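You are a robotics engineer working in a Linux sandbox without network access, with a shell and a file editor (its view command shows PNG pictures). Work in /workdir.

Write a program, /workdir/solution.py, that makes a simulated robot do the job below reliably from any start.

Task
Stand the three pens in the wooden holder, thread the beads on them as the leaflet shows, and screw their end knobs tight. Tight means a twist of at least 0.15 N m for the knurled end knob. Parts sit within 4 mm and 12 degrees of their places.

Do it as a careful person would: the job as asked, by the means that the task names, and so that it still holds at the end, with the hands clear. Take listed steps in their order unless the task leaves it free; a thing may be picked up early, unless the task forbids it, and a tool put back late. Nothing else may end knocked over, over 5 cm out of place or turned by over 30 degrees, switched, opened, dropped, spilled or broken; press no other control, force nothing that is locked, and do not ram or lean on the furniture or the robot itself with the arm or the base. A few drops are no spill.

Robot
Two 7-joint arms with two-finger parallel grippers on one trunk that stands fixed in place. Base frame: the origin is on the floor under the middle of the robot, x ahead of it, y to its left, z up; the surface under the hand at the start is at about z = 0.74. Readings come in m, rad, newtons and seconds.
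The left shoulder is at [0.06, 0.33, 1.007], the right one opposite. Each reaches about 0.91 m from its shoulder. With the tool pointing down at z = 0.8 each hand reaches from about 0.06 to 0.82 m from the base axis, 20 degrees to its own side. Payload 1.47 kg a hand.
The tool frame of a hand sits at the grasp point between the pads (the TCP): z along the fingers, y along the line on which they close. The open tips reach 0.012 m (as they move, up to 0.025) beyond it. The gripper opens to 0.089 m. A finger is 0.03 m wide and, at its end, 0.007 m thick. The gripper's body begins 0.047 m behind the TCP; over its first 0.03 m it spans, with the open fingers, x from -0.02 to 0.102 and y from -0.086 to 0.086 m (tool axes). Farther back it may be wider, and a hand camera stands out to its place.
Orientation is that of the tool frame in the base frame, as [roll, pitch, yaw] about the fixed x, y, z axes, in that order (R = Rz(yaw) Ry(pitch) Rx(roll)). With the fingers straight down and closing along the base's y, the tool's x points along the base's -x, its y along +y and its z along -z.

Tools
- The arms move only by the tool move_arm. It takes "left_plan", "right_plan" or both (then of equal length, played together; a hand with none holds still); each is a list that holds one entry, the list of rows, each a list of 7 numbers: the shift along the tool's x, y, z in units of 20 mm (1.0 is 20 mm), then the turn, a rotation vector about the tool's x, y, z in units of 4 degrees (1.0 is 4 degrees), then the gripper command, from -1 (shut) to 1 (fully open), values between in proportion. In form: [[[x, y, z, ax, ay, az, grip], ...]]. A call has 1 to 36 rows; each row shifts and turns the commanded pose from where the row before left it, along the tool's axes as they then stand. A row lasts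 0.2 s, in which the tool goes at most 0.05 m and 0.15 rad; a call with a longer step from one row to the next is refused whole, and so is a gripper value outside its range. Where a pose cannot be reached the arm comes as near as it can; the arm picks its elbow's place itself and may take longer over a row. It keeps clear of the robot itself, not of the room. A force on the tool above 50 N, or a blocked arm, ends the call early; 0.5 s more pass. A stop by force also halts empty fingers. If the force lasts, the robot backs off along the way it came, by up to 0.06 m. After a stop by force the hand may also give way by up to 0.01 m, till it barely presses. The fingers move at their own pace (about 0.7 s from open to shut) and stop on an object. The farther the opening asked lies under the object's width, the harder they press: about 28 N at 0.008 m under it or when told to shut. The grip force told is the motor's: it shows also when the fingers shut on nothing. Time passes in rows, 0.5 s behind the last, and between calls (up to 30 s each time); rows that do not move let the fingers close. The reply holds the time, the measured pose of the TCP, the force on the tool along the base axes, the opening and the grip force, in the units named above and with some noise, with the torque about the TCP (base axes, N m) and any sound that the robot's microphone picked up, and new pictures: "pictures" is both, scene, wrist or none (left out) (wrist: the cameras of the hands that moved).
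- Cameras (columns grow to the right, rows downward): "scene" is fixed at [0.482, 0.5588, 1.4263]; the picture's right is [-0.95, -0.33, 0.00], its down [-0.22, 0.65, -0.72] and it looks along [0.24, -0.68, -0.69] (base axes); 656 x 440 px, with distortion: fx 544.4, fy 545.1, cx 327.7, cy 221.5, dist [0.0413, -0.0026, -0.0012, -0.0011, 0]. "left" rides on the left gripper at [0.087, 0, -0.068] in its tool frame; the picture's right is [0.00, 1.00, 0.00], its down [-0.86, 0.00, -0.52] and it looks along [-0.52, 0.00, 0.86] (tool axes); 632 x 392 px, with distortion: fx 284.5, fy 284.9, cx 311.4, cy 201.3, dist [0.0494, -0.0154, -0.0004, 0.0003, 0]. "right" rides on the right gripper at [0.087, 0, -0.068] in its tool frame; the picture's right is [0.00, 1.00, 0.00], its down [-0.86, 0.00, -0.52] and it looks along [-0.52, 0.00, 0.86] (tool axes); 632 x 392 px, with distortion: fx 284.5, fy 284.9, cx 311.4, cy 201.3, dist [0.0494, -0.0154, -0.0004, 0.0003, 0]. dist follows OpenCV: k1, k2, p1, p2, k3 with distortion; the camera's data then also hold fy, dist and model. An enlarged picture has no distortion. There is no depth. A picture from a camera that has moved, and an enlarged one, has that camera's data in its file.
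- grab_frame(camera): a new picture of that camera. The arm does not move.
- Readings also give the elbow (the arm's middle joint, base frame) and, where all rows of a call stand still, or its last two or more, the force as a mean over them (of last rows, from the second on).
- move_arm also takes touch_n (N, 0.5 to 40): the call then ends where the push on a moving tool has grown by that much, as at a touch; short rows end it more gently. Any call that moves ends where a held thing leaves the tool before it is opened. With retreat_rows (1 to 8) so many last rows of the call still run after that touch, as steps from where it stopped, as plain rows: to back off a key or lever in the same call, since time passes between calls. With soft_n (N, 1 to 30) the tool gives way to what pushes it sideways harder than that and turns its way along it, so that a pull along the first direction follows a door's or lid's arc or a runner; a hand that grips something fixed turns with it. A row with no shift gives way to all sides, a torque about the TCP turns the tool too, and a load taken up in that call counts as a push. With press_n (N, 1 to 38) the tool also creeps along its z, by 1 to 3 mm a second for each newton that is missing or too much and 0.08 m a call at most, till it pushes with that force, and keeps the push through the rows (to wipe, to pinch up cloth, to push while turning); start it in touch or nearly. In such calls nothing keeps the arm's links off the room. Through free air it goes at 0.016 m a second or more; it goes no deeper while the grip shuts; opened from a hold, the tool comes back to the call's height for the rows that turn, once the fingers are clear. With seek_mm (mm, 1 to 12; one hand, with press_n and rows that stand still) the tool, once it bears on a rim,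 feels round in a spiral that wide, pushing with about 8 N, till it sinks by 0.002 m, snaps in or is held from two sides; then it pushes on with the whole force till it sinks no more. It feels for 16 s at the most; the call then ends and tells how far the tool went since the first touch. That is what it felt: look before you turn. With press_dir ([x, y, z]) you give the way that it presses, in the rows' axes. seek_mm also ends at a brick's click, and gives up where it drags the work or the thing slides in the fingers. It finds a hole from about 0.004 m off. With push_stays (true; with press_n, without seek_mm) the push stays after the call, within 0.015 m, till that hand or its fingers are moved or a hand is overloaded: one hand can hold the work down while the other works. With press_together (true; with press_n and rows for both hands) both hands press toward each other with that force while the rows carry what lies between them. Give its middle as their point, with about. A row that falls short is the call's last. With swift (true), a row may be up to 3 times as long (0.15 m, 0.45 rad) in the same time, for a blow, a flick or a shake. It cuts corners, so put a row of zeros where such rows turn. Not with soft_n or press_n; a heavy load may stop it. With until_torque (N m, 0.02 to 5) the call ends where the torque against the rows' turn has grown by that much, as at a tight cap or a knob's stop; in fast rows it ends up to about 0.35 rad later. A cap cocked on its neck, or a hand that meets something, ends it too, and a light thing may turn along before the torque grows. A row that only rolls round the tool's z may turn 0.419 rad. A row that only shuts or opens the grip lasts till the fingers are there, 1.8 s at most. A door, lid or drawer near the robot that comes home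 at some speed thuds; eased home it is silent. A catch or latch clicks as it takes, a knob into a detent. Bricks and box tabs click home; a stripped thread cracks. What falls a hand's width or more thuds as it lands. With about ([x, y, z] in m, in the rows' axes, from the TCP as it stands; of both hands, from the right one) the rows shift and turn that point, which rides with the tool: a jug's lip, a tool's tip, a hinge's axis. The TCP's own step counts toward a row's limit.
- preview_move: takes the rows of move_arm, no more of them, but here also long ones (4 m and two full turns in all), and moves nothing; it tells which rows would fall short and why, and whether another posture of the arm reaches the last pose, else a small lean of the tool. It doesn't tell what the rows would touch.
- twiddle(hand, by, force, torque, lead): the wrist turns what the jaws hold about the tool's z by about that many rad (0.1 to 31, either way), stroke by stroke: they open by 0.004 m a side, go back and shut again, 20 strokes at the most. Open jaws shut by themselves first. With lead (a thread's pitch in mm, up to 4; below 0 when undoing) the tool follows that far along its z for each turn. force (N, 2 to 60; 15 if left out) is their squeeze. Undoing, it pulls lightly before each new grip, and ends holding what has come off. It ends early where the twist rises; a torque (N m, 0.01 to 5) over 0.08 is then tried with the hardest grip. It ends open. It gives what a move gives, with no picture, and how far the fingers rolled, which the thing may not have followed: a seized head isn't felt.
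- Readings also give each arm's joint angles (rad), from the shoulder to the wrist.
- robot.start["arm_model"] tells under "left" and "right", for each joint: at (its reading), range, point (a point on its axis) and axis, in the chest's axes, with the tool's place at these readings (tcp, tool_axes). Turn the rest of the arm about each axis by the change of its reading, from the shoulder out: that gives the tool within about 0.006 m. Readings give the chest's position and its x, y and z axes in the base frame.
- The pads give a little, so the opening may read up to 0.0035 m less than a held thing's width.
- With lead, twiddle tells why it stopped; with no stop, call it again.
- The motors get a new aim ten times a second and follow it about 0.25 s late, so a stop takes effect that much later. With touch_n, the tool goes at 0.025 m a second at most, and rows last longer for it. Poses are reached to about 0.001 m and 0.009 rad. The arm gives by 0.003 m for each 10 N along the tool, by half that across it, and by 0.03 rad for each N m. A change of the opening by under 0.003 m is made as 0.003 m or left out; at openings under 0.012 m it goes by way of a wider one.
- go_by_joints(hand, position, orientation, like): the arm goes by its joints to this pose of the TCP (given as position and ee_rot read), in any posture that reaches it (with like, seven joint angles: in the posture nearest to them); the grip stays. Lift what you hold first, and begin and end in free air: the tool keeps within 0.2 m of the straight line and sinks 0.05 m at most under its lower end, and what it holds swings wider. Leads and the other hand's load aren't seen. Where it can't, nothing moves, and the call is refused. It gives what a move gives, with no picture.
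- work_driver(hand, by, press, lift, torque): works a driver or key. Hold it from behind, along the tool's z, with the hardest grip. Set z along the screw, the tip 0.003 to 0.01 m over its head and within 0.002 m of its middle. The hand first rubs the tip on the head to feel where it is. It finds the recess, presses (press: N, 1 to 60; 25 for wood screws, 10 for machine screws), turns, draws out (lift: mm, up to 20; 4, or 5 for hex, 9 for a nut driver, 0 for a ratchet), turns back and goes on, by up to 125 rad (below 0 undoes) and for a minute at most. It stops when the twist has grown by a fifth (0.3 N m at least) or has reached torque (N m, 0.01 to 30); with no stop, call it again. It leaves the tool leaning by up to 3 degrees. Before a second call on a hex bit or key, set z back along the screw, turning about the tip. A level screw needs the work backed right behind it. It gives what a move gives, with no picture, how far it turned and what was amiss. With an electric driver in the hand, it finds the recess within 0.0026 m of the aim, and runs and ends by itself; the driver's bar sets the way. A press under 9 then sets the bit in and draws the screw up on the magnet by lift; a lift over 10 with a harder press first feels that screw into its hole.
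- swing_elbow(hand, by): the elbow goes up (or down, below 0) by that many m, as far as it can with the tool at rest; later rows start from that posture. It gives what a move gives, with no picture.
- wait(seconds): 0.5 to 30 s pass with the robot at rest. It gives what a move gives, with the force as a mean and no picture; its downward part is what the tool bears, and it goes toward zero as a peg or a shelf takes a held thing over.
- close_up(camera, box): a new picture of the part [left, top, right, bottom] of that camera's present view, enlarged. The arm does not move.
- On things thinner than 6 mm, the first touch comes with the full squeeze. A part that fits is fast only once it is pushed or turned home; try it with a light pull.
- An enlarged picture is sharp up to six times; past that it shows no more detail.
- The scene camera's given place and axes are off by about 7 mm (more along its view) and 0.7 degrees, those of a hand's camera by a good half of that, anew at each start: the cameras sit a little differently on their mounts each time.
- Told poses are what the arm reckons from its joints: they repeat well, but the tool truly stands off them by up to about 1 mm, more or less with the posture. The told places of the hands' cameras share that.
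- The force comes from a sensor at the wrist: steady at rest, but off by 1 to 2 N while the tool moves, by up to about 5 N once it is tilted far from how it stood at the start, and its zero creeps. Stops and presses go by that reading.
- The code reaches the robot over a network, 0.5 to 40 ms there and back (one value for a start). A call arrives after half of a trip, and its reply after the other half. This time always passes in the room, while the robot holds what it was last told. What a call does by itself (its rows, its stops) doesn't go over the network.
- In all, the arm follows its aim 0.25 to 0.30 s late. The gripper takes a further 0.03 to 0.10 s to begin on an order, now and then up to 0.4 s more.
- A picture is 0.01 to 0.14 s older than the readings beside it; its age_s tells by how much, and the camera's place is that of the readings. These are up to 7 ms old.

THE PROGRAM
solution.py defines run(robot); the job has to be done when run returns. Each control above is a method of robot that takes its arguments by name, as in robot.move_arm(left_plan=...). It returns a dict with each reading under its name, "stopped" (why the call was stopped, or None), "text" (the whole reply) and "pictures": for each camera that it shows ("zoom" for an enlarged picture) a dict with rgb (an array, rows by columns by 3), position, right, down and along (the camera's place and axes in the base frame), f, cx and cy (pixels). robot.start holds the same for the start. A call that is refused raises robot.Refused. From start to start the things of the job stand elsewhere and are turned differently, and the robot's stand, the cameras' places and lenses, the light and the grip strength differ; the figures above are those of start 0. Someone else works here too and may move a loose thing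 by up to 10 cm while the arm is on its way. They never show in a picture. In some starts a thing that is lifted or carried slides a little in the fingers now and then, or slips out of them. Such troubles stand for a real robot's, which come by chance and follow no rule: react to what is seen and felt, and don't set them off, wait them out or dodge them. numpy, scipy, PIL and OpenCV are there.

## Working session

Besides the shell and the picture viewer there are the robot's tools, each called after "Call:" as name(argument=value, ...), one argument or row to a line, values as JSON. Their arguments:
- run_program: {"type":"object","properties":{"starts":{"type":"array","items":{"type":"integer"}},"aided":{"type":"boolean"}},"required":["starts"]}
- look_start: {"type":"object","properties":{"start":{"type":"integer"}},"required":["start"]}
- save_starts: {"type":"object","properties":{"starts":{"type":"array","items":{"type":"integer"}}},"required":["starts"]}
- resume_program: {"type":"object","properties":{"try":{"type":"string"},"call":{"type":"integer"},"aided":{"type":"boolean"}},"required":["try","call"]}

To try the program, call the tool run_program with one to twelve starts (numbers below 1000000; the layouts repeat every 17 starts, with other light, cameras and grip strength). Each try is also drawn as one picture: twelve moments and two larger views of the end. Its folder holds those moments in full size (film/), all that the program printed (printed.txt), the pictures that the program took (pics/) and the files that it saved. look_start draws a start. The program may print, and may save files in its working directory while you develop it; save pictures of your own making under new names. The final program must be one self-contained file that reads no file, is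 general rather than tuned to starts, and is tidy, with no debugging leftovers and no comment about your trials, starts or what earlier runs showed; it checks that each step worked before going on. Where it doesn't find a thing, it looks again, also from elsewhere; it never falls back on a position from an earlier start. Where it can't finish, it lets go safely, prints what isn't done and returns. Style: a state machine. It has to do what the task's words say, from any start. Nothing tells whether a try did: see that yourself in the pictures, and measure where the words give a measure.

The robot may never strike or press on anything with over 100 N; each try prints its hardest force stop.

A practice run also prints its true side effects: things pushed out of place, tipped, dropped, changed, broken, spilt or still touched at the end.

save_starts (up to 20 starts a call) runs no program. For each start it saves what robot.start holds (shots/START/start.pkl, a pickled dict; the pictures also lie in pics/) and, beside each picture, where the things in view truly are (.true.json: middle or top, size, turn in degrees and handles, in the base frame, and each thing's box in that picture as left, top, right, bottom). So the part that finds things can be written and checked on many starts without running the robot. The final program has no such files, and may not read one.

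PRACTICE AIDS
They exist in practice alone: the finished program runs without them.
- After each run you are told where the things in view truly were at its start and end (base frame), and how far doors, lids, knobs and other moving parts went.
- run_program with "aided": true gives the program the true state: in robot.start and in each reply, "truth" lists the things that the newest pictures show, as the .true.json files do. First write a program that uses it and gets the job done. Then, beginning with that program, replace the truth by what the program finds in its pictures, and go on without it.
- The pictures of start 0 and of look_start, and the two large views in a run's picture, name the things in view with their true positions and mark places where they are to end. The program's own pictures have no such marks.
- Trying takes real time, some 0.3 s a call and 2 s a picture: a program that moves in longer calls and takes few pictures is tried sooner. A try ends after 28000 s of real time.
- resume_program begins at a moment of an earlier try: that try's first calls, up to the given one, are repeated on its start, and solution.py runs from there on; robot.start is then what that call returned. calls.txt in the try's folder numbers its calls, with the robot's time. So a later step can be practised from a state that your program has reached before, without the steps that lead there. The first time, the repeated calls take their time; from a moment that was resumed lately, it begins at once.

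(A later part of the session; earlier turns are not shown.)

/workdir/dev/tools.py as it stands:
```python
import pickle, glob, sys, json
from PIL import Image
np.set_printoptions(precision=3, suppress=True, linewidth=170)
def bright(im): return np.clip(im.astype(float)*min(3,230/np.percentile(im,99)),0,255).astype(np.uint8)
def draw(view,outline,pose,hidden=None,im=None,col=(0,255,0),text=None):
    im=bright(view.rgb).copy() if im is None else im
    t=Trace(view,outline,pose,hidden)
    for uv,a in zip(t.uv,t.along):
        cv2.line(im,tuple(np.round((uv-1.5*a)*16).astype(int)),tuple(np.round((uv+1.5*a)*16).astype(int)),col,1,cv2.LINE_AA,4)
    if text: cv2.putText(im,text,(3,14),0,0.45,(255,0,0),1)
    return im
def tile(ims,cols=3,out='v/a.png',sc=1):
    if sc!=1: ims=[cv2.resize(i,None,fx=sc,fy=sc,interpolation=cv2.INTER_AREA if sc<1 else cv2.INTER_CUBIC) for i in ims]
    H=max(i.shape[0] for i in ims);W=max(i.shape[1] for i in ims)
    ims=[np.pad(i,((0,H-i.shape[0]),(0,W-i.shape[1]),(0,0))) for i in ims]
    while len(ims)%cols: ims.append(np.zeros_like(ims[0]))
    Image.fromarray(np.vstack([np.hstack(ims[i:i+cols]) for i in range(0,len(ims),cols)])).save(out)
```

```bash
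cd /workdir && cat dev/p7_job.py
```

```text
# ------------------------------------------------------------------ the job

TOUCH = 4.0                 # N
THREAD_PITCH = 0.5 * MM
THREAD_TRAVEL = 3 * MM      # from where a knob's thread takes to where it meets the beads
SNUG = 0.05                 # N m
TIGHT = 0.22                # N m, with a margin over the 0.15 that is asked
SWING = 150 * DEG           # how far the wrist turns to each side
BARREL_GRIP = HOLDER_TOP + 0.03
NUDGES = np.array([[0, 0, 0], [0, 0, 0], [1, 0, 0], [-1, 0, 0], [0, 1, 0], [0, -1, 0]]) * 1.3 * MM
MOST_TROUBLES = 9           # for one step


class Job(Bench):
    """The state machine. Each state is a method that gives the next state or raises Trouble."""

    def __init__(self, robot):
        super().__init__(robot)
        self.part = None
        self.ready = False          # the holder is at the work spot and both cameras are calibrated
        self.troubles = 0

    def run(self, state=None):
        state = state or self.survey
        while state:
            try:
                state = state()
            except Trouble as trouble:
                print(f'Trouble: {trouble}.')
                self.troubles += 1
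                state = self.recover if self.troubles <= MOST_TROUBLES else self.give_up

    # ---- the holder

    def survey(self):
        """Look over the table and learn its colour in each camera."""
        for hand in self.hands:
            hand.opening = 0.02
            hand.go(Pose([0.44, 0.22 * hand.side, 1.0], tool_axes(-hand.side * 90 * DEG)),
                    Pose([0.54, 0.2 * hand.side, 0.99], tool_axes(0, 25 * DEG)))
            view = hand.look()
            patch = np.mgrid[0.36:0.5:0.01, -0.3:0.3:0.01, TABLE:1].reshape(3, -1).T
            hand.table = np.median(view.colours(patch[~behind_fingers(view, patch)]), 0)
        return self.find_holder

    def find_holder(self):
        for x, pitch in ((0.58, 31), (0.42, 15), (0.6, 45)):
            for hand in (self.right, self.left):
                self.use(hand)
                self.travel(hand, Pose([x, 0.08 * hand.side, 0.99], tool_axes(0, pitch * DEG)), 0.95)
                holder = spot_holder(hand.look())
                if holder:
                    self.accept_holder(holder)
                    self.holder_lost = False
                    if self.ready:
                        self.track_holder(hand, np.inf)
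                    return self.next_part if self.ready else self.fetch_holder
        raise Trouble('the holder is not in sight')

    def fetch_holder(self):
        """Set the holder down near the robot, where both hands reach it from above and from the side."""
        if self.holder_is_handy():
            return self.calibrate
        spot = self.clear_spot(self.hand, WORK_SPOT, HOLDER_SIZE,
                               (np.arange(-15, 11, 5) * MM, np.arange(-70, 71, 10) * MM))
        hand, grip, goal = self.plan_carry(spot)
        self.use(hand)
        self.calibrate_on_holder(hand, hand.outward(self.holder.p))
        hand.opening = FULL_OPENING
        self.travel(hand, (self.holder * grip).shifted(UP * 0.055))
        self.track_holder(hand)
        hand.go((self.holder * grip).shifted(UP * 0.035))
        hand.go(self.holder * grip, step=0.005, touch_n=8)
        hand.grip(0)
        if abs(hand.width - HOLDER_SIZE[1]) > 4 * MM:
            raise Trouble('the holder is not in the fingers')
        lift = UP * 0.03
        between = Pose(0.3 * self.holder.p + 0.7 * goal.p, self.holder.R)
        hand.go(hand.aim.shifted(lift), step=0.006)
        hand.go((between * grip).shifted(lift), (goal * grip).shifted(lift), step=0.02)
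        hand.move((goal * grip).shifted(-3 * MM * UP), step=0.004, touch_n=TOUCH + 2)
        hand.grip(FULL_OPENING)
        hand.rise(HOLDER_TOP + 0.06)
        self.holder = goal
        self.track_holder(hand, np.inf)
        if not self.holder_is_handy():
            raise Trouble('the holder has not come to the work spot')
        return self.calibrate

    def calibrate(self):
        """Calibrate both cameras at the work spot and tell the holder's front by its lettering."""
        ink = {1: 0.0, -1: 0.0}
        for hand in (self.hand, self.other(self.hand)):
            self.use(hand)
            for view in self.calibrate_on_holder(hand, self.row):
                aside = self.holder.local(view.eye)[1]
                if abs(aside) > 0.08:
                    side = int(np.sign(aside))
                    ink[side] = max(ink[side], lettering(view, self.holder, side))
        print('   ink', ink)  #DBG
        if max(ink.values()) < 1.5 * min(ink.values()):
            raise Trouble('the lettering of the holder was not seen')
        if ink[1] > ink[-1]:
            self.holder = self.holder * upright([0, 0, 0], np.pi)
        # The pens go in from the near end on, so that the hand never passes one that stands.
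        self.parts[:3] = sorted(self.parts[:3], key=lambda pen: self.on_axis(pen, TABLE)[0])
        self.ready, self.troubles = True, 0
        return self.next_part

    # ---- fetching a part

    def next_part(self):
        part = next((part for part in self.parts if not part.done), None)
        if part is not self.part:
            self.part, self.troubles = part, 0
        if part is None:
            return self.finish
        if not self.parts[0].placed and not self.holder_is_handy():
            self.ready = False
            return self.fetch_holder
        if self.hand.held:
            return self.after_pick()
        return self.check_part if part.placed else self.find_part

    def find_part(self):
        part = self.part
        for hand, point in self.lookouts(part):
            pitch = 15 * DEG if point[0] > 0.55 else 5 * DEG
            pose = hand.viewpoint(at_height(point, TABLE), hand.outward(point) / 2, 0.30, down=-0.2, pitch=pitch)
            if pose is None:
                continue
            self.use(hand)
            hand.opening = 0.02
            self.travel(hand, pose)
            part.pose, part.view = self.see_turned(hand, part, point) if part.shape else self.see_pen(hand, part)
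            if part.pose:
                if part.shape in (ROUND, FLOWER) and part.pose.axis[2] < 0:
                    part.pose = part.pose * Pose([0, 0, 0], turn([np.pi, 0, 0]))
                part.near = part.pose.p if part.shape else part.pose([0, 0, 0.06])
                for taker in (hand, self.other(hand)) if part.shape else self.hands:
                    if self.grasp_for(taker, part):
                        self.use(taker)
                        return self.pick_turned if part.shape else self.pick_pen
                raise Trouble(f'the {part.name} cannot be reached')
        raise Trouble(f'the {part.name} is not in sight')

    def pick_pen(self):
        hand, part = self.hand, self.part
        hand.opening = 0.026
        self.travel(hand, hand.raised(self.grasp_for(hand, part), part.pose.p[2] + 0.04))
        self.refit_pen(hand, part)
        grasp = self.grasp_for(hand, part)
        if grasp is None:
            raise Trouble(f'the {part.name} cannot be reached')
        hand.go(grasp.shifted(UP * 0.02))
        hand.go(grasp, step=0.004, touch_n=TOUCH + 2)
        self.refit_pen(hand, part)
        hand.grip(0)
        if not 10.5 * MM < hand.width < 15 * MM:
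            raise Trouble(f'the {part.name} is not in the fingers')
        held = hand.pose.inverse() * part.pose
        hand.held = Pose(held.p * [1, 0, 1], frame_along(held.axis * [1, 0, 1], [0, 0, -1]))
        for knob in self.parts:
            if knob.shape is KNOB and knob.hole == part.hole and knob.near is None:
                knob.near = part.pose([0, 0, -0.035])
        hand.rise(LOW_TRAVEL + 0.01)
        return self.after_pick()

    def pick_turned(self):
        hand, part = self.hand, self.part
        hand.opening = 2 * (part.shape.radius + PLAY)
        grip = self.turned_grasp(hand, part).shifted(-part.pose.p)
        azimuth, obstacles = hand.azimuth(grip.shifted(part.pose.p)), self.obstacles()
        print('   grasp', hand.name, round(azimuth / DEG), grip.local([0, 0, 0]) / MM, grip.axis)  #DBG
        overheads = [grip.shifted(part.pose.p - OVERHEAD * heading(azimuth) + UP * z) for z in (0.035, 0.09, 0.17)]
        self.travel(hand, next((pose for pose in overheads
                                if hand.can_reach(pose) and hand.clearance(pose, obstacles) > 0.01), None))
        overhead = self.refit_turned(hand, part)
        self.travel(hand, grip.shifted(part.pose.p + UP * 0.024), TABLE + 0.05)
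        self.refit_turned(hand, part, overhead)
        grasp = grip.shifted(part.pose.p)
        hand.go(grasp.shifted(UP * 0.017), settle=0)
        if hand.move(grasp, step=0.004, touch_n=TOUCH) and hand.pose.p[2] > grasp.p[2] + 1.5 * MM:
            part.blocked.append(azimuth)
            raise Trouble(f'the fingers met something beside the {part.name}')
        hand.grip(0)
        if abs(hand.width - 2 * part.shape.radius + MM) > 3.5 * MM:
            raise Trouble(f'the {part.name} is not in the fingers')
        held = hand.pose.inverse() * part.pose
        if part.shape is not KNOB and held.axis[0] < -0.8:
            held = held * Pose([0, 0, 0], turn([np.pi, 0, 0]))
        hand.held, part.blocked = Pose(held.p * [1, 0, 1], held.R), []
        hand.rise(LOW_TRAVEL)
        return self.after_pick()

    def after_pick(self):
        """The state that suits the way in which the hand holds the part."""
        hand, part = self.hand, self.part
        axis = hand.held.axis
        if hand.unsure:
            return self.lay_down
        if part.shape is None:
            return self.stand_pen if hand is self.left and axis[0] > 0.9 and -0.06 < axis[2] < 0.45 else self.lay_down
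        if axis[2] > -0.88:
            return self.lay_down
        return self.start_knob if part.shape is KNOB else self.thread_bead

    def lay_down(self):
        """Set the held part on the bare table, a bead or knob as upright as can be, to take it anew."""
        hand, part = self.hand, self.part
        self.troubles += 1
        if part.shape:
            shifts = np.arange(-20, 61, 10) * MM, np.arange(0, 101, 10) * MM * hand.side
            wanted = upright([0.37, self.holder.p[1] + 0.13 * hand.side, TABLE])
            spot = self.clear_spot(hand, wanted, [0.05, 0.05], shifts)
            tilt = np.arctan2(hand.held.axis[0], -hand.held.axis[2])
            pitch = np.clip(tilt + 2 * np.pi * (tilt < -2), -12 * DEG, 63 * DEG)
            azimuth = -100 * DEG * hand.side if pitch > 25 * DEG else 0.0
            axes = tool_axes(azimuth, pitch)
            if pitch > 25 * DEG:
                self.come_sideways(hand, at_height(spot.p, 0.88), azimuth)
            corners = hand.held(part.shape.surface[::7])
        else:
            shifts = np.arange(-20, 61, 10) * MM, np.arange(0, 81, 10) * MM
            spot = self.clear_spot(hand, upright([0.39, self.holder.p[1] + 0.18, TABLE], 60 * DEG), [0.16, 0.05], shifts)
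            way = np.sign(hand.held.axis[0])
            azimuth = 60 * DEG if way > 0 else -120 * DEG if hand is self.left else 180 * DEG
            axes = tool_axes(azimuth, np.clip(np.arcsin(way * hand.held.axis[2]), -0.25, 0.25))
            corners = hand.held(np.vstack([hexagon(12 * MM, z) for z in BARREL] + [[0, 0, 0], [0, 0, PEN_LENGTH]]))
        corners = np.vstack([corners, [[x, 0, FINGERTIP + MM] for x in (-0.015, 0.015)]]) @ axes.T
        down = Pose(spot.p - at_height(axes @ [hand.held.p[0] * bool(part.shape), 0, GRIP_DEPTH], corners[:, 2].min()), axes)
        self.travel(hand, down.shifted(UP * 0.02))
        hand.move(down.shifted(-MM * UP), step=0.003, touch_n=TOUCH)
        hand.grip(hand.width + 2 * PLAY)
        hand.held, hand.unsure, part.near = None, False, spot.p
        hand.go(hand.aim.shifted(UP * 0.03), step=0.006)
        self.withdraw(hand)
        return self.find_part if self.troubles <= MOST_TROUBLES else self.give_up

    # ---- pens

    def seated_pen_pose(self, hand):
        """The tool pose with the held pen home in its hole, the hand coming from its own side."""
        tip = self.on_axis(self.part, PEN_SEATED)
        poses = [upright(tip, self.row + k * 60 * DEG) * hand.held.inverse() for k in range(6)]
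        return min(poses, key=lambda pose: abs(wrap(bearing(pose.axis) + 115 * DEG)))

    def beside_hole(self, part):
        """Where the left hand waits, and from where it looks, when it works on that hole."""
        azimuth = self.row - 120 * DEG
        return self.on_axis(part, 0.87) - 0.115 * heading(azimuth) + [0.05, 0, 0], azimuth

    def stand_pen(self):
        hand, part = self.hand, self.part
        depth = HOLDER_TOP - PEN_SEATED
        waiting, azimuth = self.beside_hole(part)
        self.come_sideways(hand, waiting, azimuth)
        self.track_holder(hand)
        hand.go(Pose(waiting, self.seated_pen_pose(hand).R))
        self.measure_pen(hand, part)
        if self.after_pick() != self.stand_pen:
            return self.lay_down
        hand.go(self.seated_pen_pose(hand).shifted(UP * (depth + 0.018)))
        self.measure_pen(hand, part)
        hole = self.holder * Pose(HOLES[part.hole])
        fit = Fit([hand.look(hole.p, 0.06)], hole_outline, hole, spread(2, 2, 0.1, 0.01, 1), behind_fingers)
        print('   hole', (fit.pose.p - hole.p) / MM, round(fit.share, 2), fit.count, hand.read('joint angles'))  #DBG
        if fit.count > 8 and fit.share < 0.3:
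            raise Trouble('the hole is not under the pen')
        seated = self.seated_pen_pose(hand).shifted(NUDGES[part.misses % len(NUDGES)])
        # A hand that lies nearly level stays clear of the table and lets the pen slide the last bit.
        short = np.clip(TABLE + 0.028 - seated([BODY_BLOCK[0], 0, BODY_BLOCK[5]])[2], 0, 0.014)
        hand.go(seated.shifted(UP * (depth + 0.003)), step=0.01)
        part.placed = True
        stopped = hand.move(seated.shifted(UP * short), step=0.003, touch_n=TOUCH + 2)
        print('   seated', stopped and stopped[:20], round(short / MM), (hand.pose.p - seated.p) / MM, hand.read('contact_force'))  #DBG
        if hand.pose.p[2] - seated.p[2] > 0.018:
            part.misses += 1
            raise Trouble(f'the {part.name} does not go into its hole')
        hand.grip(0.03)
        hand.held = None
        hand.back_off(0.05)
        hand.go(Pose(waiting, seated.R), Pose(waiting, tool_axes(azimuth, 45 * DEG)))
        return self.check_part

    # ---- beads and knobs

    def over_rod(self, hand, rod, gap):
        """The tool pose that holds the part upright, with its foot that far above the rod's top."""
        axes = tool_axes(self.row)
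        axis = axes @ hand.held.axis
        axes = turn(unit(np.cross(axis, UP)) * angle_between(axis, UP)) @ axes
        return Pose(rod + UP * (gap + PART_HEIGHT / 2) - axes @ hand.held.p, axes)

    def bring_over_rod(self, hand, part):
        """Bring the held part just over its rod; gives the rod's top."""
        self.travel(hand, self.over_rod(hand, self.on_axis(part, ROD_TOP) - OVERHEAD * heading(self.row), 0.028))
        self.track_holder(hand)
        rod = self.see_rod(hand, part) + NUDGES[part.misses % len(NUDGES)]
        self.measure_turned(hand, part)
        if self.after_pick() == self.lay_down:
            raise Trouble(f'the {part.name} has tipped in the fingers')
        hand.go(self.over_rod(hand, rod, 0.02), self.over_rod(hand, rod, 0.008), step=0.015)
        self.measure_turned(hand, part)
        hand.go(self.over_rod(hand, rod, 0.003), step=0.005)
        print('   miss', (hand.pose.p - self.over_rod(hand, rod, 0).p) / MM)  #DBG
        part.placed = True
        return rod

    def thread_bead(self):
        hand, part = self.hand, self.part
        rod = self.bring_over_rod(hand, part)
        if hand.move(self.over_rod(hand, rod, -7 * MM), step=0.002, settle=0, touch_n=TOUCH):
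            part.misses += 1
            raise Trouble(f'the {part.name} does not go onto the rod')
        home = self.over_rod(hand, self.on_axis(part, ROD_TOP), part.seat - PART_HEIGHT / 2 - ROD_TOP + MM)
        hand.move(home, step=0.005, touch_n=TOUCH + 2)
        print('   home', (hand.pose.p - home.p) / MM, hand.read('contact_force'))  #DBG
        hand.grip(2 * (part.shape.radius + PLAY))
        hand.held = None
        hand.rise(ROD_TOP + FINGERTIP + 0.025)
        return self.check_part

    def start_knob(self):
        """Put the knob on the rod's end and turn it till its thread has taken."""
        hand, part = self.hand, self.part
        rod = self.bring_over_rod(hand, part)
        hand.move(self.over_rod(hand, rod, -6 * MM), step=0.001, settle=0, touch_n=3)
        depth = self.over_rod(hand, rod, 0).p[2] - hand.pose.p[2]
        print('   depth', round(depth / MM, 2), (hand.pose.p - self.over_rod(hand, rod, 0).p) / MM)  #DBG
        if depth < 1.2 * MM or not hand.holding:
            part.misses += 1
            raise Trouble('the knob does not go onto the rod')
        start = hand.aim.shifted(-0.5 * MM * UP)
        axis = upright(start(hand.held.p))
        part.turned = min(np.pi, hand.twist(start) + 130 * DEG)
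        hand.go(*[axis * upright([0, 0, 0], -angle) * axis.inverse() * start
                  for angle in np.linspace(0, part.turned, 8)[1:]])
        hand.grip(2 * (KNOB.radius + PLAY))
        hand.held = None
        hand.rise(ROD_TOP + FINGERTIP + 0.025)
        return self.check_part

    def on_knob(self, hand, knob, twist):
        return Pose(knob + UP * (GRIP_DEPTH - MM), tool_axes(hand.outward(knob) + twist))

    def take_knob(self, hand, pose):
        hand.go(pose, step=0.004, touch_n=TOUCH + 2)
        hand.grip(0)
        if abs(hand.width - 2 * KNOB.radius) > 2 * MM:
            raise Trouble('the knob is not between the fingers')

    def run_down(self):
        """Turn the knob stroke by stroke till it meets the beads."""
        hand, part = self.hand, self.part
        whole = 2 * np.pi * THREAD_TRAVEL / THREAD_PITCH
        hand.opening = 2 * (KNOB.radius + PLAY)
        self.travel(hand, self.on_knob(hand, self.on_axis(part, part.seat + 0.025), 0.0))
        while part.turned < 1.7 * whole:
            knob = self.on_axis(part, part.seat + THREAD_TRAVEL * max(0.0, 1 - part.turned / whole))
            hand.roll(hand.twist(hand.aim) - SWING)
            self.take_knob(hand, self.on_knob(hand, knob, SWING))
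            turned, stopped = hand.roll(2 * SWING, 0.4 if part.turned + 2 * SWING < whole - 3 else 0.15, until_torque=SNUG)
            part.turned += turned
            print('   stroke', round(part.turned, 1), stopped and stopped[:70], hand.read('ft_torque'), hand.read('contact_force'))  #DBG
            hand.grip(2 * (KNOB.radius + PLAY))
            if stopped:
                hand.rise(ROD_TOP + FINGERTIP + 0.025)
                return self.tighten_knob
        part.turned = 0.0
        raise Trouble('the knob does not run down')

    def tighten_knob(self):
        """The right hand holds the barrel by its flats while the left one twists the knob tight."""
        turner, keeper, part = self.left, self.right, self.part
        self.use(keeper)
        azimuth = self.row + 90 * DEG
        waiting = self.on_axis(part, 0.88) - 0.13 * heading(azimuth)
        keeper.opening = 0.028
        self.come_sideways(keeper, waiting, azimuth)
        self.track_holder(keeper)
        axes = tool_axes(azimuth, 82 * DEG)
        grip = Pose(-axes[:, 2] * 0.015, axes)
        keeper.go(Pose(waiting, axes), grip.shifted(self.on_axis(part, BARREL_GRIP) - 0.04 * axes[:, 2]))
        keeper.go(grip.shifted(self.on_axis(part, BARREL_GRIP)), step=0.005, touch_n=TOUCH + 2)
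        keeper.grip(0)
        print('   keeper', keeper.width, keeper.read('contact_force'), keeper.read('joint angles'), keeper.read('elbow'))  #DBG
        if not 10 * MM < keeper.width < 15 * MM:
            raise Trouble('the pen is not between the fingers')
        self.hand = turner
        turner.opening = 2 * (KNOB.radius + PLAY)
        twist = 140 * DEG
        self.travel(turner, self.on_knob(turner, self.on_axis(part, part.seat + 0.03), twist), 0.94)
        knob = self.see_threaded(turner, part)
        if knob is None:
            raise Trouble('the knob is not on its pen')
        view_ray = knob.p - (turner.pose * turner.mount * turner.fix).p
        knob = knob.p + view_ray * (part.seat - knob.p[2]) / view_ray[2]
        for _ in range(5):
            self.take_knob(turner, self.on_knob(turner, knob, twist))
            slack = turner.read('ft_torque')[2]
            turned, stopped = turner.roll(120 * DEG, 0.06, until_torque=TIGHT)
            torque = turner.read('ft_torque')[2] - slack
            print('   tighten', round(turned, 2), stopped and stopped[:70], round(torque, 3), turner.read('ft_torque'), keeper.read('ft_torque'), turner.read('contact_force'), keeper.width)  #DBG
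            turner.grip(2 * (KNOB.radius + PLAY))
            if stopped and 'torque' in stopped or torque > 0.85 * TIGHT:
                part.done = True
                break
            turner.roll(-turned)
        turner.rise(ROD_TOP + FINGERTIP + 0.05)
        self.park(turner)
        self.withdraw(keeper)
        if not part.done:
            raise Trouble('the knob does not come tight')
        return self.next_part

    # ---- checks, troubles and the end

    def check_part(self):
        """See whether the part is where the leaflet has it."""
        part = self.part
        if part.shape:
            hand = self.hand
            self.use(hand)
            above = self.on_axis(part, ROD_TOP + FINGERTIP + 0.025)
            if norm(hand.aim.p - above) > 0.012:
                self.travel(hand, Pose(above, tool_axes(self.row)))
            part.placed = self.see_threaded(hand, part) is not None
        else:
            hand = self.left
            self.use(hand)
            waiting, azimuth = self.beside_hole(part)
            if norm(hand.aim.p - waiting) > 0.012:
                self.come_sideways(hand, waiting, azimuth)
            self.track_holder(hand)
            part.placed = self.see_standing(hand, part) is not None
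            self.withdraw(hand)
        if not part.placed:
            part.near, part.turned = self.on_axis(part, TABLE), 0.0
            raise Trouble(f'the {part.name} is not in its place')
        if part.shape is KNOB:
            return self.run_down
        part.done = True
        return self.next_part

    def withdraw(self, hand):
        """Bring the hand out of whatever it was doing, into free air with the fingers down."""
        if hand.opening == 0 and not hand.held:
            if hand.width > 0.05:
                hand.move(hand.aim.shifted(-0.04 * UP), step=0.004, touch_n=TOUCH + 2)
            hand.grip(min(max(hand.width + 2.4 * PLAY, 0.028), FULL_OPENING))
        if hand.aim.axis[2] > -0.8:
            if hand.held:
                hand.go(hand.aim.shifted(UP * max(0.0, 0.865 - hand.aim.p[2])), step=0.008)
            if self.holder and norm((hand.aim.p - self.holder.p)[:2]) < 0.11:
                hand.back_off(0.07)
            hand.rise(0.88)
            hand.go(Pose(hand.aim.p, tool_axes(hand.azimuth(hand.aim))))
        elif self.holder and hand.clearance(hand.aim, self.obstacles()) < 0.02:
            hand.rise(ROD_TOP + FINGERTIP + 0.03)
        else:
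            hand.rise(LOW_TRAVEL + 0.01)

    def recover(self):
        """Take stock after a trouble: keep what is still held, get clear, and go on from what is seen."""
        hand = self.hand
        if hand.held and hand.holding:
            self.part.placed = False
        elif hand.held:
            self.part.near = hand.pose(hand.held.p if self.part.shape else [0, 0, 0])
            hand.held, hand.unsure = None, False
        for each in self.hands:
            self.withdraw(each)
        if not self.ready or self.holder_lost:
            return self.find_holder
        return self.next_part

    def give_up(self):
        """Set down what is held and leave the rest as it is."""
        for hand in self.hands:
            try:
                if hand.held and hand.holding:
                    self.withdraw(hand)
                    self.travel(hand, Pose([0.38, 0.2 * hand.side, LOW_TRAVEL], tool_axes(0.0)))
                    hand.move(hand.aim.shifted((TABLE + FINGERTIP - LOW_TRAVEL) * UP), step=0.003, touch_n=TOUCH)
                hand.held = None
                self.withdraw(hand)
            except Trouble as trouble:
                print(f'Trouble: {trouble}.')
        return self.finish

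    def finish(self):
        for hand in self.hands:
            try:
                self.park(hand)
            except Trouble as trouble:
                print(f'Trouble: {trouble}.')
        left_over = [part.name for part in self.parts if not part.done]
        print('Not done: ' + ', '.join(left_over) + '.' if left_over else 'All three pens are done.')
        return None


def run(robot):
    Job(robot).run()
```

```bash
cd /workdir && python -m pyflakes solution.py 2>&1 | head -20; ls runs | tail -5; cat dev/lib.py dev/show.py
```

```text
python3.13: No module named pyflakes
016_start4
017_start4
018_start4
019_start4
020_start0
import os,re
_parts=[f for f in sorted(os.listdir('/workdir/dev')) if re.match(r'p\d_.*\.py$',f)]
for _f in _parts: exec(compile(open('/workdir/dev/'+_f).read(),_f,'exec'))
exec(open('/workdir/dev/tools.py').read())
def load(run): return pickle.load(open(f'/workdir/runs/{run}/log.pkl','rb'))
def table_of(d,cam):
    e=[e for e in d['log'] if e['tag']=='survey' and e['cam']==cam][0]
    return np.median(View(e['pic']).colours(np.array([[x,y,0.74] for x in np.arange(0.40,0.5,0.01) for y in np.arange(-0.45,0.35,0.01)])),0)
def tpose(t): return upright(t['centre'],t['yaw']*DEG)
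def rgb_of(e):
    r=e['pic']['rgb']; return r if r.ndim==3 else cv2.imdecode(r,1)
def PP(x): return x and Pose(*x)
def view_of(e): return View(dict(e['pic'],rgb=rgb_of(e)),PP(e['fix']),PP(e['mount']),e['table'],e['width'])

def rounded(d): return {str(k):round(v,2) for k,v in sorted(d.items())}
exec(open('/workdir/dev/lib.py').read())
d=load(sys.argv[1]); cols=int(sys.argv[2]); sc=float(sys.argv[3])
if len(sys.argv)==4:
    for i,e in enumerate(d['log']): print(i,e['tag'],e['n'],e['cam'],rgb_of(e).shape,round(e['pic']['f']))
    sys.exit()
ims=[]
for a in sys.argv[4:]:
    for i in (range(int(a.split('-')[0]),int(a.split('-')[1])+1) if '-' in a else [int(a)]):
        e=d['log'][i]; im=bright(rgb_of(e)).copy(); cv2.putText(im,f"{i} #{e['n']} {e['tag'].split('/')[-1]} {e.get('part')}",(3,18),0,0.6,(255,0,0),2); ims.append(im)
tile(ims,cols,sc=sc)
```

Call:
run_program(
  starts=[4,0,12,6],
)

```text
start 4: the program ran to its end; ended at 136 s after 86 calls; force stops 0; side effects: none; picture: runs/021_start4/film.png
truly, at the start (base frame, m): wooden pen holder middle [0.662, 0.021, 0.761], turned 88.0 degrees; pink bead pen middle [0.65, 0.226, 0.758], turned -2.0 degrees; white round bead middle [0.637, -0.208, 0.752], turned -89.0 degrees; red flower bead middle [0.575, -0.118, 0.752], turned -89.0 degrees; yellow round bead middle [0.697, -0.253, 0.752], turned -89.0 degrees; teal bead pen middle [0.648, 0.17, 0.758], turned -2.0 degrees; orange round bead middle [0.577, -0.255, 0.752], turned -89.0 degrees; white flower bead middle [0.696, -0.162, 0.752], turned -89.0 degrees; blue round bead middle [0.635, -0.116, 0.752], turned -89.0 degrees; purple bead pen middle [0.652, 0.282, 0.758], turned -2.0 degrees; green round bead middle [0.576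, -0.163, 0.752], turned -89.0 degrees; yellow flower bead middle [0.637, -0.255, 0.752], turned -89.0 degrees; pink round bead middle [0.695, -0.115, 0.752], turned -89.0 degrees; knurled end knob middle [0.55, 0.286, 0.752], turned 88.0 degrees; knurled end knob middle [0.548, 0.23, 0.752], turned 88.0 degrees; knurled end knob middle [0.546, 0.174, 0.752], turned 88.0 degrees
truly, at the end (base frame, m): wooden pen holder middle [0.415, 0.021, 0.761], turned 16.0 degrees; pink bead pen middle [0.397, 0.199, 0.746], turned 180.0 degrees; white round bead middle [0.637, -0.208, 0.752], turned -89.0 degrees; red flower bead middle [0.575, -0.118, 0.752], turned -89.0 degrees; yellow round bead middle [0.697, -0.253, 0.752], turned -89.0 degrees; teal bead pen middle [0.648, 0.17, 0.758], turned -3.0 degrees; orange round bead middle [0.577, -0.255, 0.752], turned -89.0 degrees; white flower bead middle [0.696, -0.162, 0.752], turned -89.0 degrees; blue round bead middle [0.635, -0.116, 0.752], turned -89.0 degrees; purple bead pen middle [0.652, 0.282, 0.758], turned -3.0 degrees; green round bead middle [0.576, -0.163, 0.752], turned -89.0 degrees; yellow flower bead middle [0.637, -0.255, 0.752], turned -89.0 degrees; pink round bead middle [0.695, -0.115, 0.752], turned -89.0 degrees; knurled end knob middle [0.55, 0.286, 0.752], turned 88.0 degrees; knurled end knob middle [0.548, 0.23, 0.752], turned 88.0 degrees; knurled end knob middle [0.546, 0.174, 0.752], turned 88.0 degrees
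== 0 survey  t=0
== 4 find_holder  t=13
== 7 fetch_holder  t=17
   spot [0. 0. 0.] 0.0 0.03661738
   [call 14 ['right hand out of reach, approached as far as the arm can: row 1']]
   elbow right [0.236, -0.1689, 1.1851] [0.236, -0.1689, 1.1851] [-0.324 -0.147  0.061]
   [call 19 ['right hand out of reach, approached as far as the arm can: row 1']]
   elbow right [0.264, -0.1579, 1.1379] [0.2649, -0.1589, 1.1389] [ 0.582 -0.242  0.058]
   calibration right 5 (array([-2.202, -0.93 ,  1.539]), array([0.147, 0.142, 0.819]), array([0.661, 0.021, 0.782]), 0.09)
   holder moved 1.5
== 32 calibrate  t=60
   calibration right 5 (array([-2.07 , -1.066,  1.471]), array([0.105, 0.101, 0.81 ]), array([0.415, 0.021, 0.782]), 0.06)
   calibration left 4 (array([-3.285,  5.974, -1.495]), array([-0.031,  0.599, -0.078]), array([0.416, 0.021, 0.782]), 0.05)
   ink {1: 0.02496044524013996, -1: 0.16284160315990448}
== 51 find_part pink pen t=94
   candidate [0.626 0.228 0.758] [0.58  0.23  0.758] [ 0.999 -0.039  0.002] {'barrel': 0.99, 'cone': 0.86, 'end': 0.99, 'rod': 0.95}
== 54 pick_pen pink pen t=97
   pen [0.636 0.171 0.483] {'barrel': 0.98, 'collar': 0.66, 'cone': 0.52, 'end': 0.74, 'rod': 0.88}
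   pen [-0.813 -0.129  0.956] {'barrel': 0.97, 'collar': 0.79, 'cone': 0.44, 'end': 0.71, 'rod': 0.9}
== 61 lay_down pink pen t=106
   spot [0. 0. 0.] 0.28 0.0
Trouble: there is no bare place on the table.
== 63 recover pink pen t=109
== 65 lay_down pink pen t=111
   spot [0. 0. 0.] 0.28 0.0
Trouble: there is no bare place on the table.
== 67 recover pink pen t=113
== 69 lay_down pink pen t=115
   spot [0. 0. 0.] 0.28 0.0
Trouble: there is no bare place on the table.
== 71 recover pink pen t=116
== 73 lay_down pink pen t=118
   spot [0. 0. 0.] 0.28 0.0
Trouble: there is no bare place on the table.
== 75 recover pink pen t=119
== 77 lay_down pink pen t=121
   spot [0. 0. 0.] 0.28 0.0
Trouble: there is no bare place on the table.
== 79 give_up pink pen t=122
== 85 finish pink pen t=133
Not done: pink pen, teal pen, purple pen, white round bead, orange round bead, green round bead, red flower bead, white flower bead, yellow flower bead, yellow round bead, blue round bead, pink round bead, knob of the pink pen, knob of the teal pen, knob of the purple pen.
margins {'left elbow': (0.351, 43, 'calibrate/use/park/travel'), 'left': (0.46, 'q4', 82, 'give_up'), 'right elbow': (0.474, 1, 'survey'), 'right': (0.64, 'q7', 1, 'survey')} t 135.7

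start 0: the program ran to its end; ended at 138 s after 86 calls; force stops 0; side effects: none; picture: runs/021_start0/film.png
truly, at the start (base frame, m): wooden pen holder middle [0.715, -0.034, 0.761], turned -165.0 degrees; pink bead pen middle [0.753, 0.167, 0.758], turned 8.0 degrees; white round bead middle [0.688, -0.26, 0.752], turned -95.0 degrees; red flower bead middle [0.636, -0.164, 0.752], turned -95.0 degrees; yellow round bead middle [0.744, -0.311, 0.752], turned -95.0 degrees; teal bead pen middle [0.761, 0.112, 0.758], turned 8.0 degrees; orange round bead middle [0.624, -0.301, 0.752], turned -95.0 degrees; white flower bead middle [0.752, -0.22, 0.752], turned -95.0 degrees; blue round bead middle [0.696, -0.169, 0.752], turned -95.0 degrees; purple bead pen middle [0.746, 0.223, 0.758], turned 8.0 degrees; green round bead middle [0.632, -0.209, 0.752], turned -95.0 degrees; yellow flower bead middle [0.684, -0.307, 0.752], turned -95.0 degrees; pink round bead middle [0.755, -0.174, 0.752], turned -95.0 degrees; knurled end knob middle [0.645, 0.209, 0.752], turned 98.0 degrees; knurled end knob middle [0.652, 0.154, 0.752], turned 98.0 degrees; knurled end knob middle [0.66, 0.098, 0.752], turned 98.0 degrees
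truly, at the end (base frame, m): wooden pen holder middle [0.416, 0.02, 0.761], turned -164.0 degrees; pink bead pen middle [0.753, 0.167, 0.758], turned 28.0 degrees; white round bead middle [0.688, -0.26, 0.752], turned -95.0 degrees; red flower bead middle [0.636, -0.164, 0.752], turned -95.0 degrees; yellow round bead middle [0.744, -0.311, 0.752], turned -95.0 degrees; teal bead pen middle [0.761, 0.112, 0.758], turned 28.0 degrees; orange round bead middle [0.624, -0.301, 0.752], turned -95.0 degrees; white flower bead middle [0.752, -0.22, 0.752], turned -95.0 degrees; blue round bead middle [0.696, -0.169, 0.752], turned -95.0 degrees; purple bead pen middle [0.396, 0.199, 0.746], turned 180.0 degrees; green round bead middle [0.632, -0.209, 0.752], turned -95.0 degrees; yellow flower bead middle [0.684, -0.307, 0.752], turned -95.0 degrees; pink round bead middle [0.755, -0.174, 0.752], turned -95.0 degrees; knurled end knob middle [0.645, 0.209, 0.752], turned 98.0 degrees; knurled end knob middle [0.652, 0.154, 0.752], turned 98.0 degrees; knurled end knob middle [0.66, 0.098, 0.752], turned 98.0 degrees
== 0 survey  t=0
== 4 find_holder  t=13
== 7 fetch_holder  t=17
   spot [0. 0. 0.] 0.0 0.019040313
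   [call 14 ['right hand out of reach, approached as far as the arm can: row 1']]
   elbow right [0.2669, -0.179, 1.158] [0.2669, -0.179, 1.158] [ 0.241 -0.579 -0.109]
   [call 19 ['right hand out of reach, approached as far as the arm can: row 1']]
   elbow right [0.2839, -0.1578, 1.1012] [0.2839, -0.1578, 1.1012] [-0.286  0.122  0.12 ]
   calibration right 5 (array([-1.219, -0.573, -0.922]), array([ 0.02 , -0.157, -0.27 ]), array([ 0.714, -0.035,  0.781]), 0.08)
== 32 calibrate  t=62
   calibration right 5 (array([-1.022, -0.68 , -1.695]), array([-0.081, -0.258, -0.19 ]), array([0.415, 0.02 , 0.782]), 0.1)
   calibration left 4 (array([-1.668,  0.563,  2.048]), array([0.105, 0.025, 0.085]), array([0.415, 0.02 , 0.782]), 0.06)
   ink {1: 0.16863438487052917, -1: 0.04491743445396423}
== 51 find_part purple pen t=95
   candidate [0.724 0.218 0.758] [0.676 0.213 0.758] [ 0.991  0.131 -0.002] {'barrel': 0.98, 'cone': 0.53, 'end': 0.98, 'rod': 0.63}
== 54 pick_pen purple pen t=98
   pen [0.891 0.557 1.447] {'barrel': 0.97, 'collar': 0.5, 'cone': 0.67, 'end': 0.81, 'rod': 0.9}
   pen [-0.358  0.254  0.43 ] {'barrel': 0.91, 'collar': 0.69, 'cone': 0.47, 'end': 0.57, 'rod': 0.89}
== 61 lay_down purple pen t=108
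   spot [0. 0. 0.] 0.28 0.0
Trouble: there is no bare place on the table.
== 63 recover purple pen t=112
== 65 lay_down purple pen t=114
   spot [0. 0. 0.] 0.28 0.0
Trouble: there is no bare place on the table.
== 67 recover purple pen t=115
== 69 lay_down purple pen t=117
   spot [0. 0. 0.] 0.28 0.0
Trouble: there is no bare place on the table.
== 71 recover purple pen t=118
== 73 lay_down purple pen t=120
   spot [0. 0. 0.] 0.28 0.0
Trouble: there is no bare place on the table.
== 75 recover purple pen t=122
== 77 lay_down purple pen t=124
   spot [0. 0. 0.] 0.28 0.0
Trouble: there is no bare place on the table.
== 79 give_up purple pen t=125
== 85 finish purple pen t=135
Not done: purple pen, teal pen, pink pen, white round bead, orange round bead, green round bead, red flower bead, white flower bead, yellow flower bead, yellow round bead, blue round bead, pink round bead, knob of the pink pen, knob of the teal pen, knob of the purple pen.
margins {'left elbow': (0.352, 43, 'calibrate/use/park/travel'), 'left': (0.46, 'q4', 83, 'give_up/withdraw'), 'right elbow': (0.451, 1, 'survey'), 'right': (0.62, 'q7', 1, 'survey')} t 138.0

start 12: the program ran to its end; ended at 190 s after 114 calls; force stops 0; side effects: none; picture: runs/021_start12/film.png
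truly, at the start (base frame, m): wooden pen holder middle [0.779, -0.081, 0.761], turned -130.0 degrees; pink bead pen middle [0.754, 0.135, 0.758], turned -3.0 degrees; white round bead middle [0.709, -0.318, 0.752], turned -86.0 degrees; red flower bead middle [0.642, -0.231, 0.752], turned -86.0 degrees; yellow round bead middle [0.773, -0.359, 0.752], turned -86.0 degrees; teal bead pen middle [0.751, 0.079, 0.758], turned -3.0 degrees; orange round bead middle [0.653, -0.368, 0.752], turned -86.0 degrees; white flower bead middle [0.765, -0.268, 0.752], turned -86.0 degrees; blue round bead middle [0.702, -0.226, 0.752], turned -86.0 degrees; purple bead pen middle [0.757, 0.191, 0.758], turned -3.0 degrees; green round bead middle [0.646, -0.276, 0.752], turned -86.0 degrees; yellow flower bead middle [0.713, -0.364, 0.752], turned -86.0 degrees; pink round bead middle [0.762, -0.221, 0.752], turned -86.0 degrees; knurled end knob middle [0.655, 0.196, 0.752], turned 87.0 degrees; knurled end knob middle [0.652, 0.14, 0.752], turned 87.0 degrees; knurled end knob middle [0.649, 0.084, 0.752], turned 87.0 degrees
truly, at the end (base frame, m): wooden pen holder middle [0.415, 0.019, 0.761], turned -164.0 degrees; pink bead pen middle [0.754, 0.135, 0.758], turned 18.0 degrees; white round bead middle [0.709, -0.318, 0.752], turned -86.0 degrees; red flower bead middle [0.642, -0.231, 0.752], turned -86.0 degrees; yellow round bead middle [0.773, -0.359, 0.752], turned -86.0 degrees; teal bead pen middle [0.751, 0.079, 0.758], turned 18.0 degrees; orange round bead middle [0.653, -0.368, 0.752], turned -86.0 degrees; white flower bead middle [0.765, -0.268, 0.752], turned -86.0 degrees; blue round bead middle [0.702, -0.226, 0.752], turned -86.0 degrees; purple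 bead pen middle [0.396, 0.201, 0.746], turned 180.0 degrees; green round bead middle [0.646, -0.276, 0.752], turned -86.0 degrees; yellow flower bead middle [0.713, -0.364, 0.752], turned -86.0 degrees; pink round bead middle [0.762, -0.221, 0.752], turned -86.0 degrees; knurled end knob middle [0.655, 0.196, 0.752], turned 87.0 degrees; knurled end knob middle [0.652, 0.14, 0.752], turned 87.0 degrees; knurled end knob middle [0.649, 0.084, 0.752], turned 87.0 degrees
020950314
   [call 29 ['right hand out of reach, approached as far as the arm can: row 1']]
   elbow right [0.2579, -0.1918, 1.181] [0.2579, -0.1918, 1.181] [-0.299 -0.364 -0.179]
   [call 34 ['right hand out of reach, approached as far as the arm can: row 1']]
   elbow right [0.292, -0.191, 1.132] [0.295, -0.2011, 1.1349] [0.068 0.262 1.008]
   calibration right 5 (array([-1.901, -1.202,  0.347]), array([-0.384,  0.181,  0.014]), array([ 0.714, -0.094,  0.782]), 0.06)
== 47 calibrate  t=86
   calibration right 5 (array([-2.259, -1.303,  0.424]), array([-0.431,  0.26 ,  0.017]), array([0.415, 0.02 , 0.782]), 0.05)
   calibration left 4 (array([-2.315,  3.586,  1.327]), array([-0.07,  0.06, -0.16]), array([0.415, 0.02 , 0.782]), 0.07)
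   ink {1: 0.15739679336547852, -1: 0.01901084929704666}
== 66 find_part purple pen t=120
   candidate [0.734 0.192 0.758] [0.687 0.195 0.758] [ 0.999 -0.051  0.004] {'barrel': 0.98, 'cone': 0.59, 'end': 0.98}
   candidate [0.734 0.192 0.758] [0.686 0.195 0.758] [ 0.999 -0.05   0.001] {'barrel': 1.0, 'cone': 0.84, 'end': 0.97, 'rod': 0.97}
== 82 pick_pen purple pen t=148
   pen [ 0.791 -0.55   0.301] {'barrel': 0.98, 'collar': 0.58, 'cone': 0.66, 'end': 0.84, 'rod': 0.9}
   pen [-0.093  0.21   0.479] {'barrel': 0.96, 'collar': 0.63, 'cone': 0.78, 'end': 0.75, 'rod': 0.93}
== 89 lay_down purple pen t=158
   spot [0. 0. 0.] 0.28 0.0
Trouble: there is no bare place on the table.
== 91 recover purple pen t=162
== 93 lay_down purple pen t=164
   spot [0. 0. 0.] 0.28 0.0
Trouble: there is no bare place on the table.
== 95 recover purple pen t=166
== 97 lay_down purple pen t=168
   spot [0. 0. 0.] 0.28 0.0
Trouble: there is no bare place on the table.
== 99 recover purple pen t=169
== 101 lay_down purple pen t=171
   spot [0. 0. 0.] 0.28 0.0
Trouble: there is no bare place on the table.
== 103 recover purple pen t=172
== 105 lay_down purple pen t=174
   spot [0. 0. 0.] 0.28 0.0
Trouble: there is no bare place on the table.
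== 107 give_up purple pen t=176
== 113 finish purple pen t=187
Not done: purple pen, teal pen, pink pen, white round bead, orange round bead, green round bead, red flower bead, white flower bead, yellow flower bead, yellow round bead, blue round bead, pink round bead, knob of the pink pen, knob of the teal pen, knob of the purple pen.
margins {'left elbow': (0.38, 5, 'find_holder/use/park/travel'), 'left': (0.46, 'q4', 110, 'give_up'), 'right elbow': (0.48, 1, 'survey'), 'right': (0.63, 'q7', 1, 'survey')} t 189.8

start 6: the program ran to its end; ended at 135 s after 84 calls; force stops 0; side effects: none; picture: runs/021_start6/film.png
truly, at the start (base frame, m): wooden pen holder middle [0.617, -0.133, 0.761], turned -117.0 degrees; pink bead pen middle [0.658, 0.088, 0.758], turned 3.0 degrees; white round bead middle [0.618, -0.376, 0.752], turned -90.0 degrees; red flower bead middle [0.558, -0.284, 0.752], turned -90.0 degrees; yellow round bead middle [0.678, -0.422, 0.752], turned -90.0 degrees; teal bead pen middle [0.662, 0.032, 0.758], turned 3.0 degrees; orange round bead middle [0.558, -0.422, 0.752], turned -90.0 degrees; white flower bead middle [0.678, -0.33, 0.752], turned -90.0 degrees; blue round bead middle [0.618, -0.284, 0.752], turned -90.0 degrees; purple bead pen middle [0.655, 0.144, 0.758], turned 3.0 degrees; green round bead middle [0.558, -0.33, 0.752], turned -90.0 degrees; yellow flower bead middle [0.618, -0.422, 0.752], turned -90.0 degrees; pink round bead middle [0.678, -0.284, 0.752], turned -90.0 degrees; knurled end knob middle [0.553, 0.138, 0.752], turned 93.0 degrees; knurled end knob middle [0.556, 0.082, 0.752], turned 93.0 degrees; knurled end knob middle [0.56, 0.026, 0.752], turned 93.0 degrees
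truly, at the end (base frame, m): wooden pen holder middle [0.416, 0.02, 0.761], turned -164.0 degrees; pink bead pen middle [0.658, 0.088, 0.758], turned 25.0 degrees; white round bead middle [0.618, -0.376, 0.752], turned -90.0 degrees; red flower bead middle [0.558, -0.284, 0.752], turned -90.0 degrees; yellow round bead middle [0.678, -0.422, 0.752], turned -90.0 degrees; teal bead pen middle [0.662, 0.032, 0.758], turned 25.0 degrees; orange round bead middle [0.558, -0.422, 0.752], turned -90.0 degrees; white flower bead middle [0.678, -0.33, 0.752], turned -90.0 degrees; blue round bead middle [0.618, -0.284, 0.752], turned -90.0 degrees; purple bead pen middle [0.395, 0.2, 0.746], turned 180.0 degrees; green round bead middle [0.558, -0.33, 0.752], turned -90.0 degrees; yellow flower bead middle [0.618, -0.422, 0.752], turned -90.0 degrees; pink round bead middle [0.678, -0.284, 0.752], turned -90.0 degrees; knurled end knob middle [0.553, 0.138, 0.752], turned 93.0 degrees; knurled end knob middle [0.556, 0.082, 0.752], turned 93.0 degrees; knurled end knob middle [0.56, 0.026, 0.752], turned 93.0 degrees
== 0 survey  t=0
== 4 find_holder  t=13
== 7 fetch_holder  t=17
   spot [0. 0. 0.] 0.0 0.019040313
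   calibration right 5 (array([3.424, 0.961, 0.242]), array([-0.018,  0.075,  0.118]), array([ 0.617, -0.133,  0.782]), 0.07)
   holder moved 1.8
== 30 calibrate  t=59
   calibration right 5 (array([2.804, 1.087, 0.295]), array([-0.075,  0.235,  0.054]), array([0.416, 0.02 , 0.782]), 0.09)
   calibration left 4 (array([-1.114, -1.021,  7.806]), array([ 0.286,  0.373, -0.146]), array([0.416, 0.02 , 0.782]), 0.07)
   ink {1: 0.19217625260353088, -1: 0.03969985246658325}
== 49 find_part purple pen t=92
   candidate [0.632 0.142 0.758] [0.585 0.139 0.758] [0.998 0.058 0.005] {'barrel': 0.99, 'cone': 0.67, 'end': 0.98, 'rod': 0.84}
== 52 pick_pen purple pen t=96
   pen [ 0.907 -0.032  2.279] {'barrel': 0.96, 'collar': 0.63, 'cone': 0.68, 'end': 0.79, 'rod': 0.92}
   pen [-0.807  0.204 -0.278] {'barrel': 0.94, 'collar': 0.79, 'cone': 0.64, 'end': 0.69, 'rod': 0.89}
== 59 lay_down purple pen t=105
   spot [0. 0. 0.] 0.28 0.0
Trouble: there is no bare place on the table.
== 61 recover purple pen t=108
== 63 lay_down purple pen t=110
   spot [0. 0. 0.] 0.28 0.0
Trouble: there is no bare place on the table.
== 65 recover purple pen t=112
== 67 lay_down purple pen t=114
   spot [0. 0. 0.] 0.28 0.0
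Trouble: there is no bare place on the table.
== 69 recover purple pen t=115
== 71 lay_down purple pen t=117
   spot [0. 0. 0.] 0.28 0.0
Trouble: there is no bare place on the table.
== 73 recover purple pen t=119
== 75 lay_down purple pen t=121
   spot [0. 0. 0.] 0.28 0.0
Trouble: there is no bare place on the table.
== 77 give_up purple pen t=122
== 83 finish purple pen t=132
Not done: purple pen, teal pen, pink pen, white round bead, orange round bead, green round bead, red flower bead, white flower bead, yellow flower bead, yellow round bead, blue round bead, pink round bead, knob of the pink pen, knob of the teal pen, knob of the purple pen.
margins {'left elbow': (0.363, 41, 'calibrate/use/park/travel'), 'left': (0.46, 'q4', 80, 'give_up'), 'right elbow': (0.491, 1, 'survey'), 'right': (0.62, 'q7', 1, 'survey')} t 135.2
```

```bash
cd /workdir && head -20 runs/021_start12/printed.txt; python dev/show.py 021_start12 3 0.6 | tail -22; python dev/show.py 021_start4 3 0.6 | tail -10
```

```text
== 0 survey  t=0
== 4 find_holder  t=13
== 7 fetch_holder  t=18
   spot [0. 0. 0.] 0.0 0.017130313
   [call 14 ['right hand out of reach, approached as far as the arm can: row 1']]
   elbow right [0.278, -0.196, 1.1588] [0.278, -0.196, 1.1588] [0.161 0.05  0.364]
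   calibration right 3 (array([ 0.03 , -0.509,  0.69 ]), array([-0.468,  0.218, -0.07 ]), array([ 0.779, -0.083,  0.782]), 0.04)
Trouble: the holder is not where it was.
== 18 recover  t=34
== 20 find_holder  t=38
== 22 fetch_holder  t=41
   spot [0. 0. 0.] 0.0 0.020950314
   [call 29 ['right hand out of reach, approached as far as the arm can: row 1']]
   elbow right [0.2579, -0.1918, 1.181] [0.2579, -0.1918, 1.181] [-0.299 -0.364 -0.179]
   [call 34 ['right hand out of reach, approached as far as the arm can: row 1']]
   elbow right [0.292, -0.191, 1.132] [0.295, -0.2011, 1.1349] [0.068 0.262 1.008]
   calibration right 5 (array([-1.901, -1.202,  0.347]), array([-0.384,  0.181,  0.014]), array([ 0.714, -0.094,  0.782]), 0.06)
== 47 calibrate  t=86
   calibration right 5 (array([-2.259, -1.303,  0.424]), array([-0.431,  0.26 ,  0.017]), array([0.415, 0.02 , 0.782]), 0.05)
   calibration left 4 (array([-2.315,  3.586,  1.327]), array([-0.07,  0.06, -0.16]), array([0.415, 0.02 , 0.782]), 0.07)
18 calibrate/calibrate_on_holder 51 right (389, 632, 3) 483
19 calibrate/calibrate_on_holder 53 right (389, 632, 3) 480
20 calibrate/calibrate_on_holder 55 right (389, 632, 3) 451
21 calibrate/calibrate_on_holder 57 right (389, 632, 3) 451
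22 calibrate/calibrate_on_holder 60 left (389, 632, 3) 788
23 calibrate/calibrate_on_holder 62 left (389, 632, 3) 483
24 calibrate/calibrate_on_holder 64 left (389, 632, 3) 480
25 calibrate/calibrate_on_holder 66 left (389, 632, 3) 451
26 find_part/see_pen 68 left (392, 632, 3) 284
27 find_part/see_pen 69 left (389, 632, 3) 539
28 find_part/see_pen 72 right (392, 632, 3) 284
29 find_part/see_pen 75 left (392, 632, 3) 284
30 find_part/see_pen 78 right (392, 632, 3) 284
31 find_part/see_pen 81 left (392, 632, 3) 284
32 find_part/see_pen 82 left (389, 632, 3) 570
33 pick_pen/refit_pen 84 left (389, 632, 3) 341
34 pick_pen/refit_pen 87 left (389, 632, 3) 302
35 lay_down/clear_spot 91 left (392, 632, 3) 284
36 lay_down/clear_spot 95 left (392, 632, 3) 284
37 lay_down/clear_spot 99 left (392, 632, 3) 284
38 lay_down/clear_spot 103 left (392, 632, 3) 284
39 lay_down/clear_spot 107 left (392, 632, 3) 284
19 calibrate/calibrate_on_holder 51 left (389, 632, 3) 451
20 find_part/see_pen 53 left (392, 632, 3) 284
21 find_part/see_pen 54 left (389, 632, 3) 601
22 pick_pen/refit_pen 56 left (389, 632, 3) 337
23 pick_pen/refit_pen 59 left (389, 632, 3) 302
24 lay_down/clear_spot 63 left (392, 632, 3) 284
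25 lay_down/clear_spot 67 left (392, 632, 3) 284
26 lay_down/clear_spot 71 left (392, 632, 3) 284
27 lay_down/clear_spot 75 left (392, 632, 3) 284
28 lay_down/clear_spot 79 left (392, 632, 3) 284
```

```bash
cd /workdir && python dev/show.py 021_start12 3 0.75 26 27 31 32 35 7
```

```text
(no output)
```

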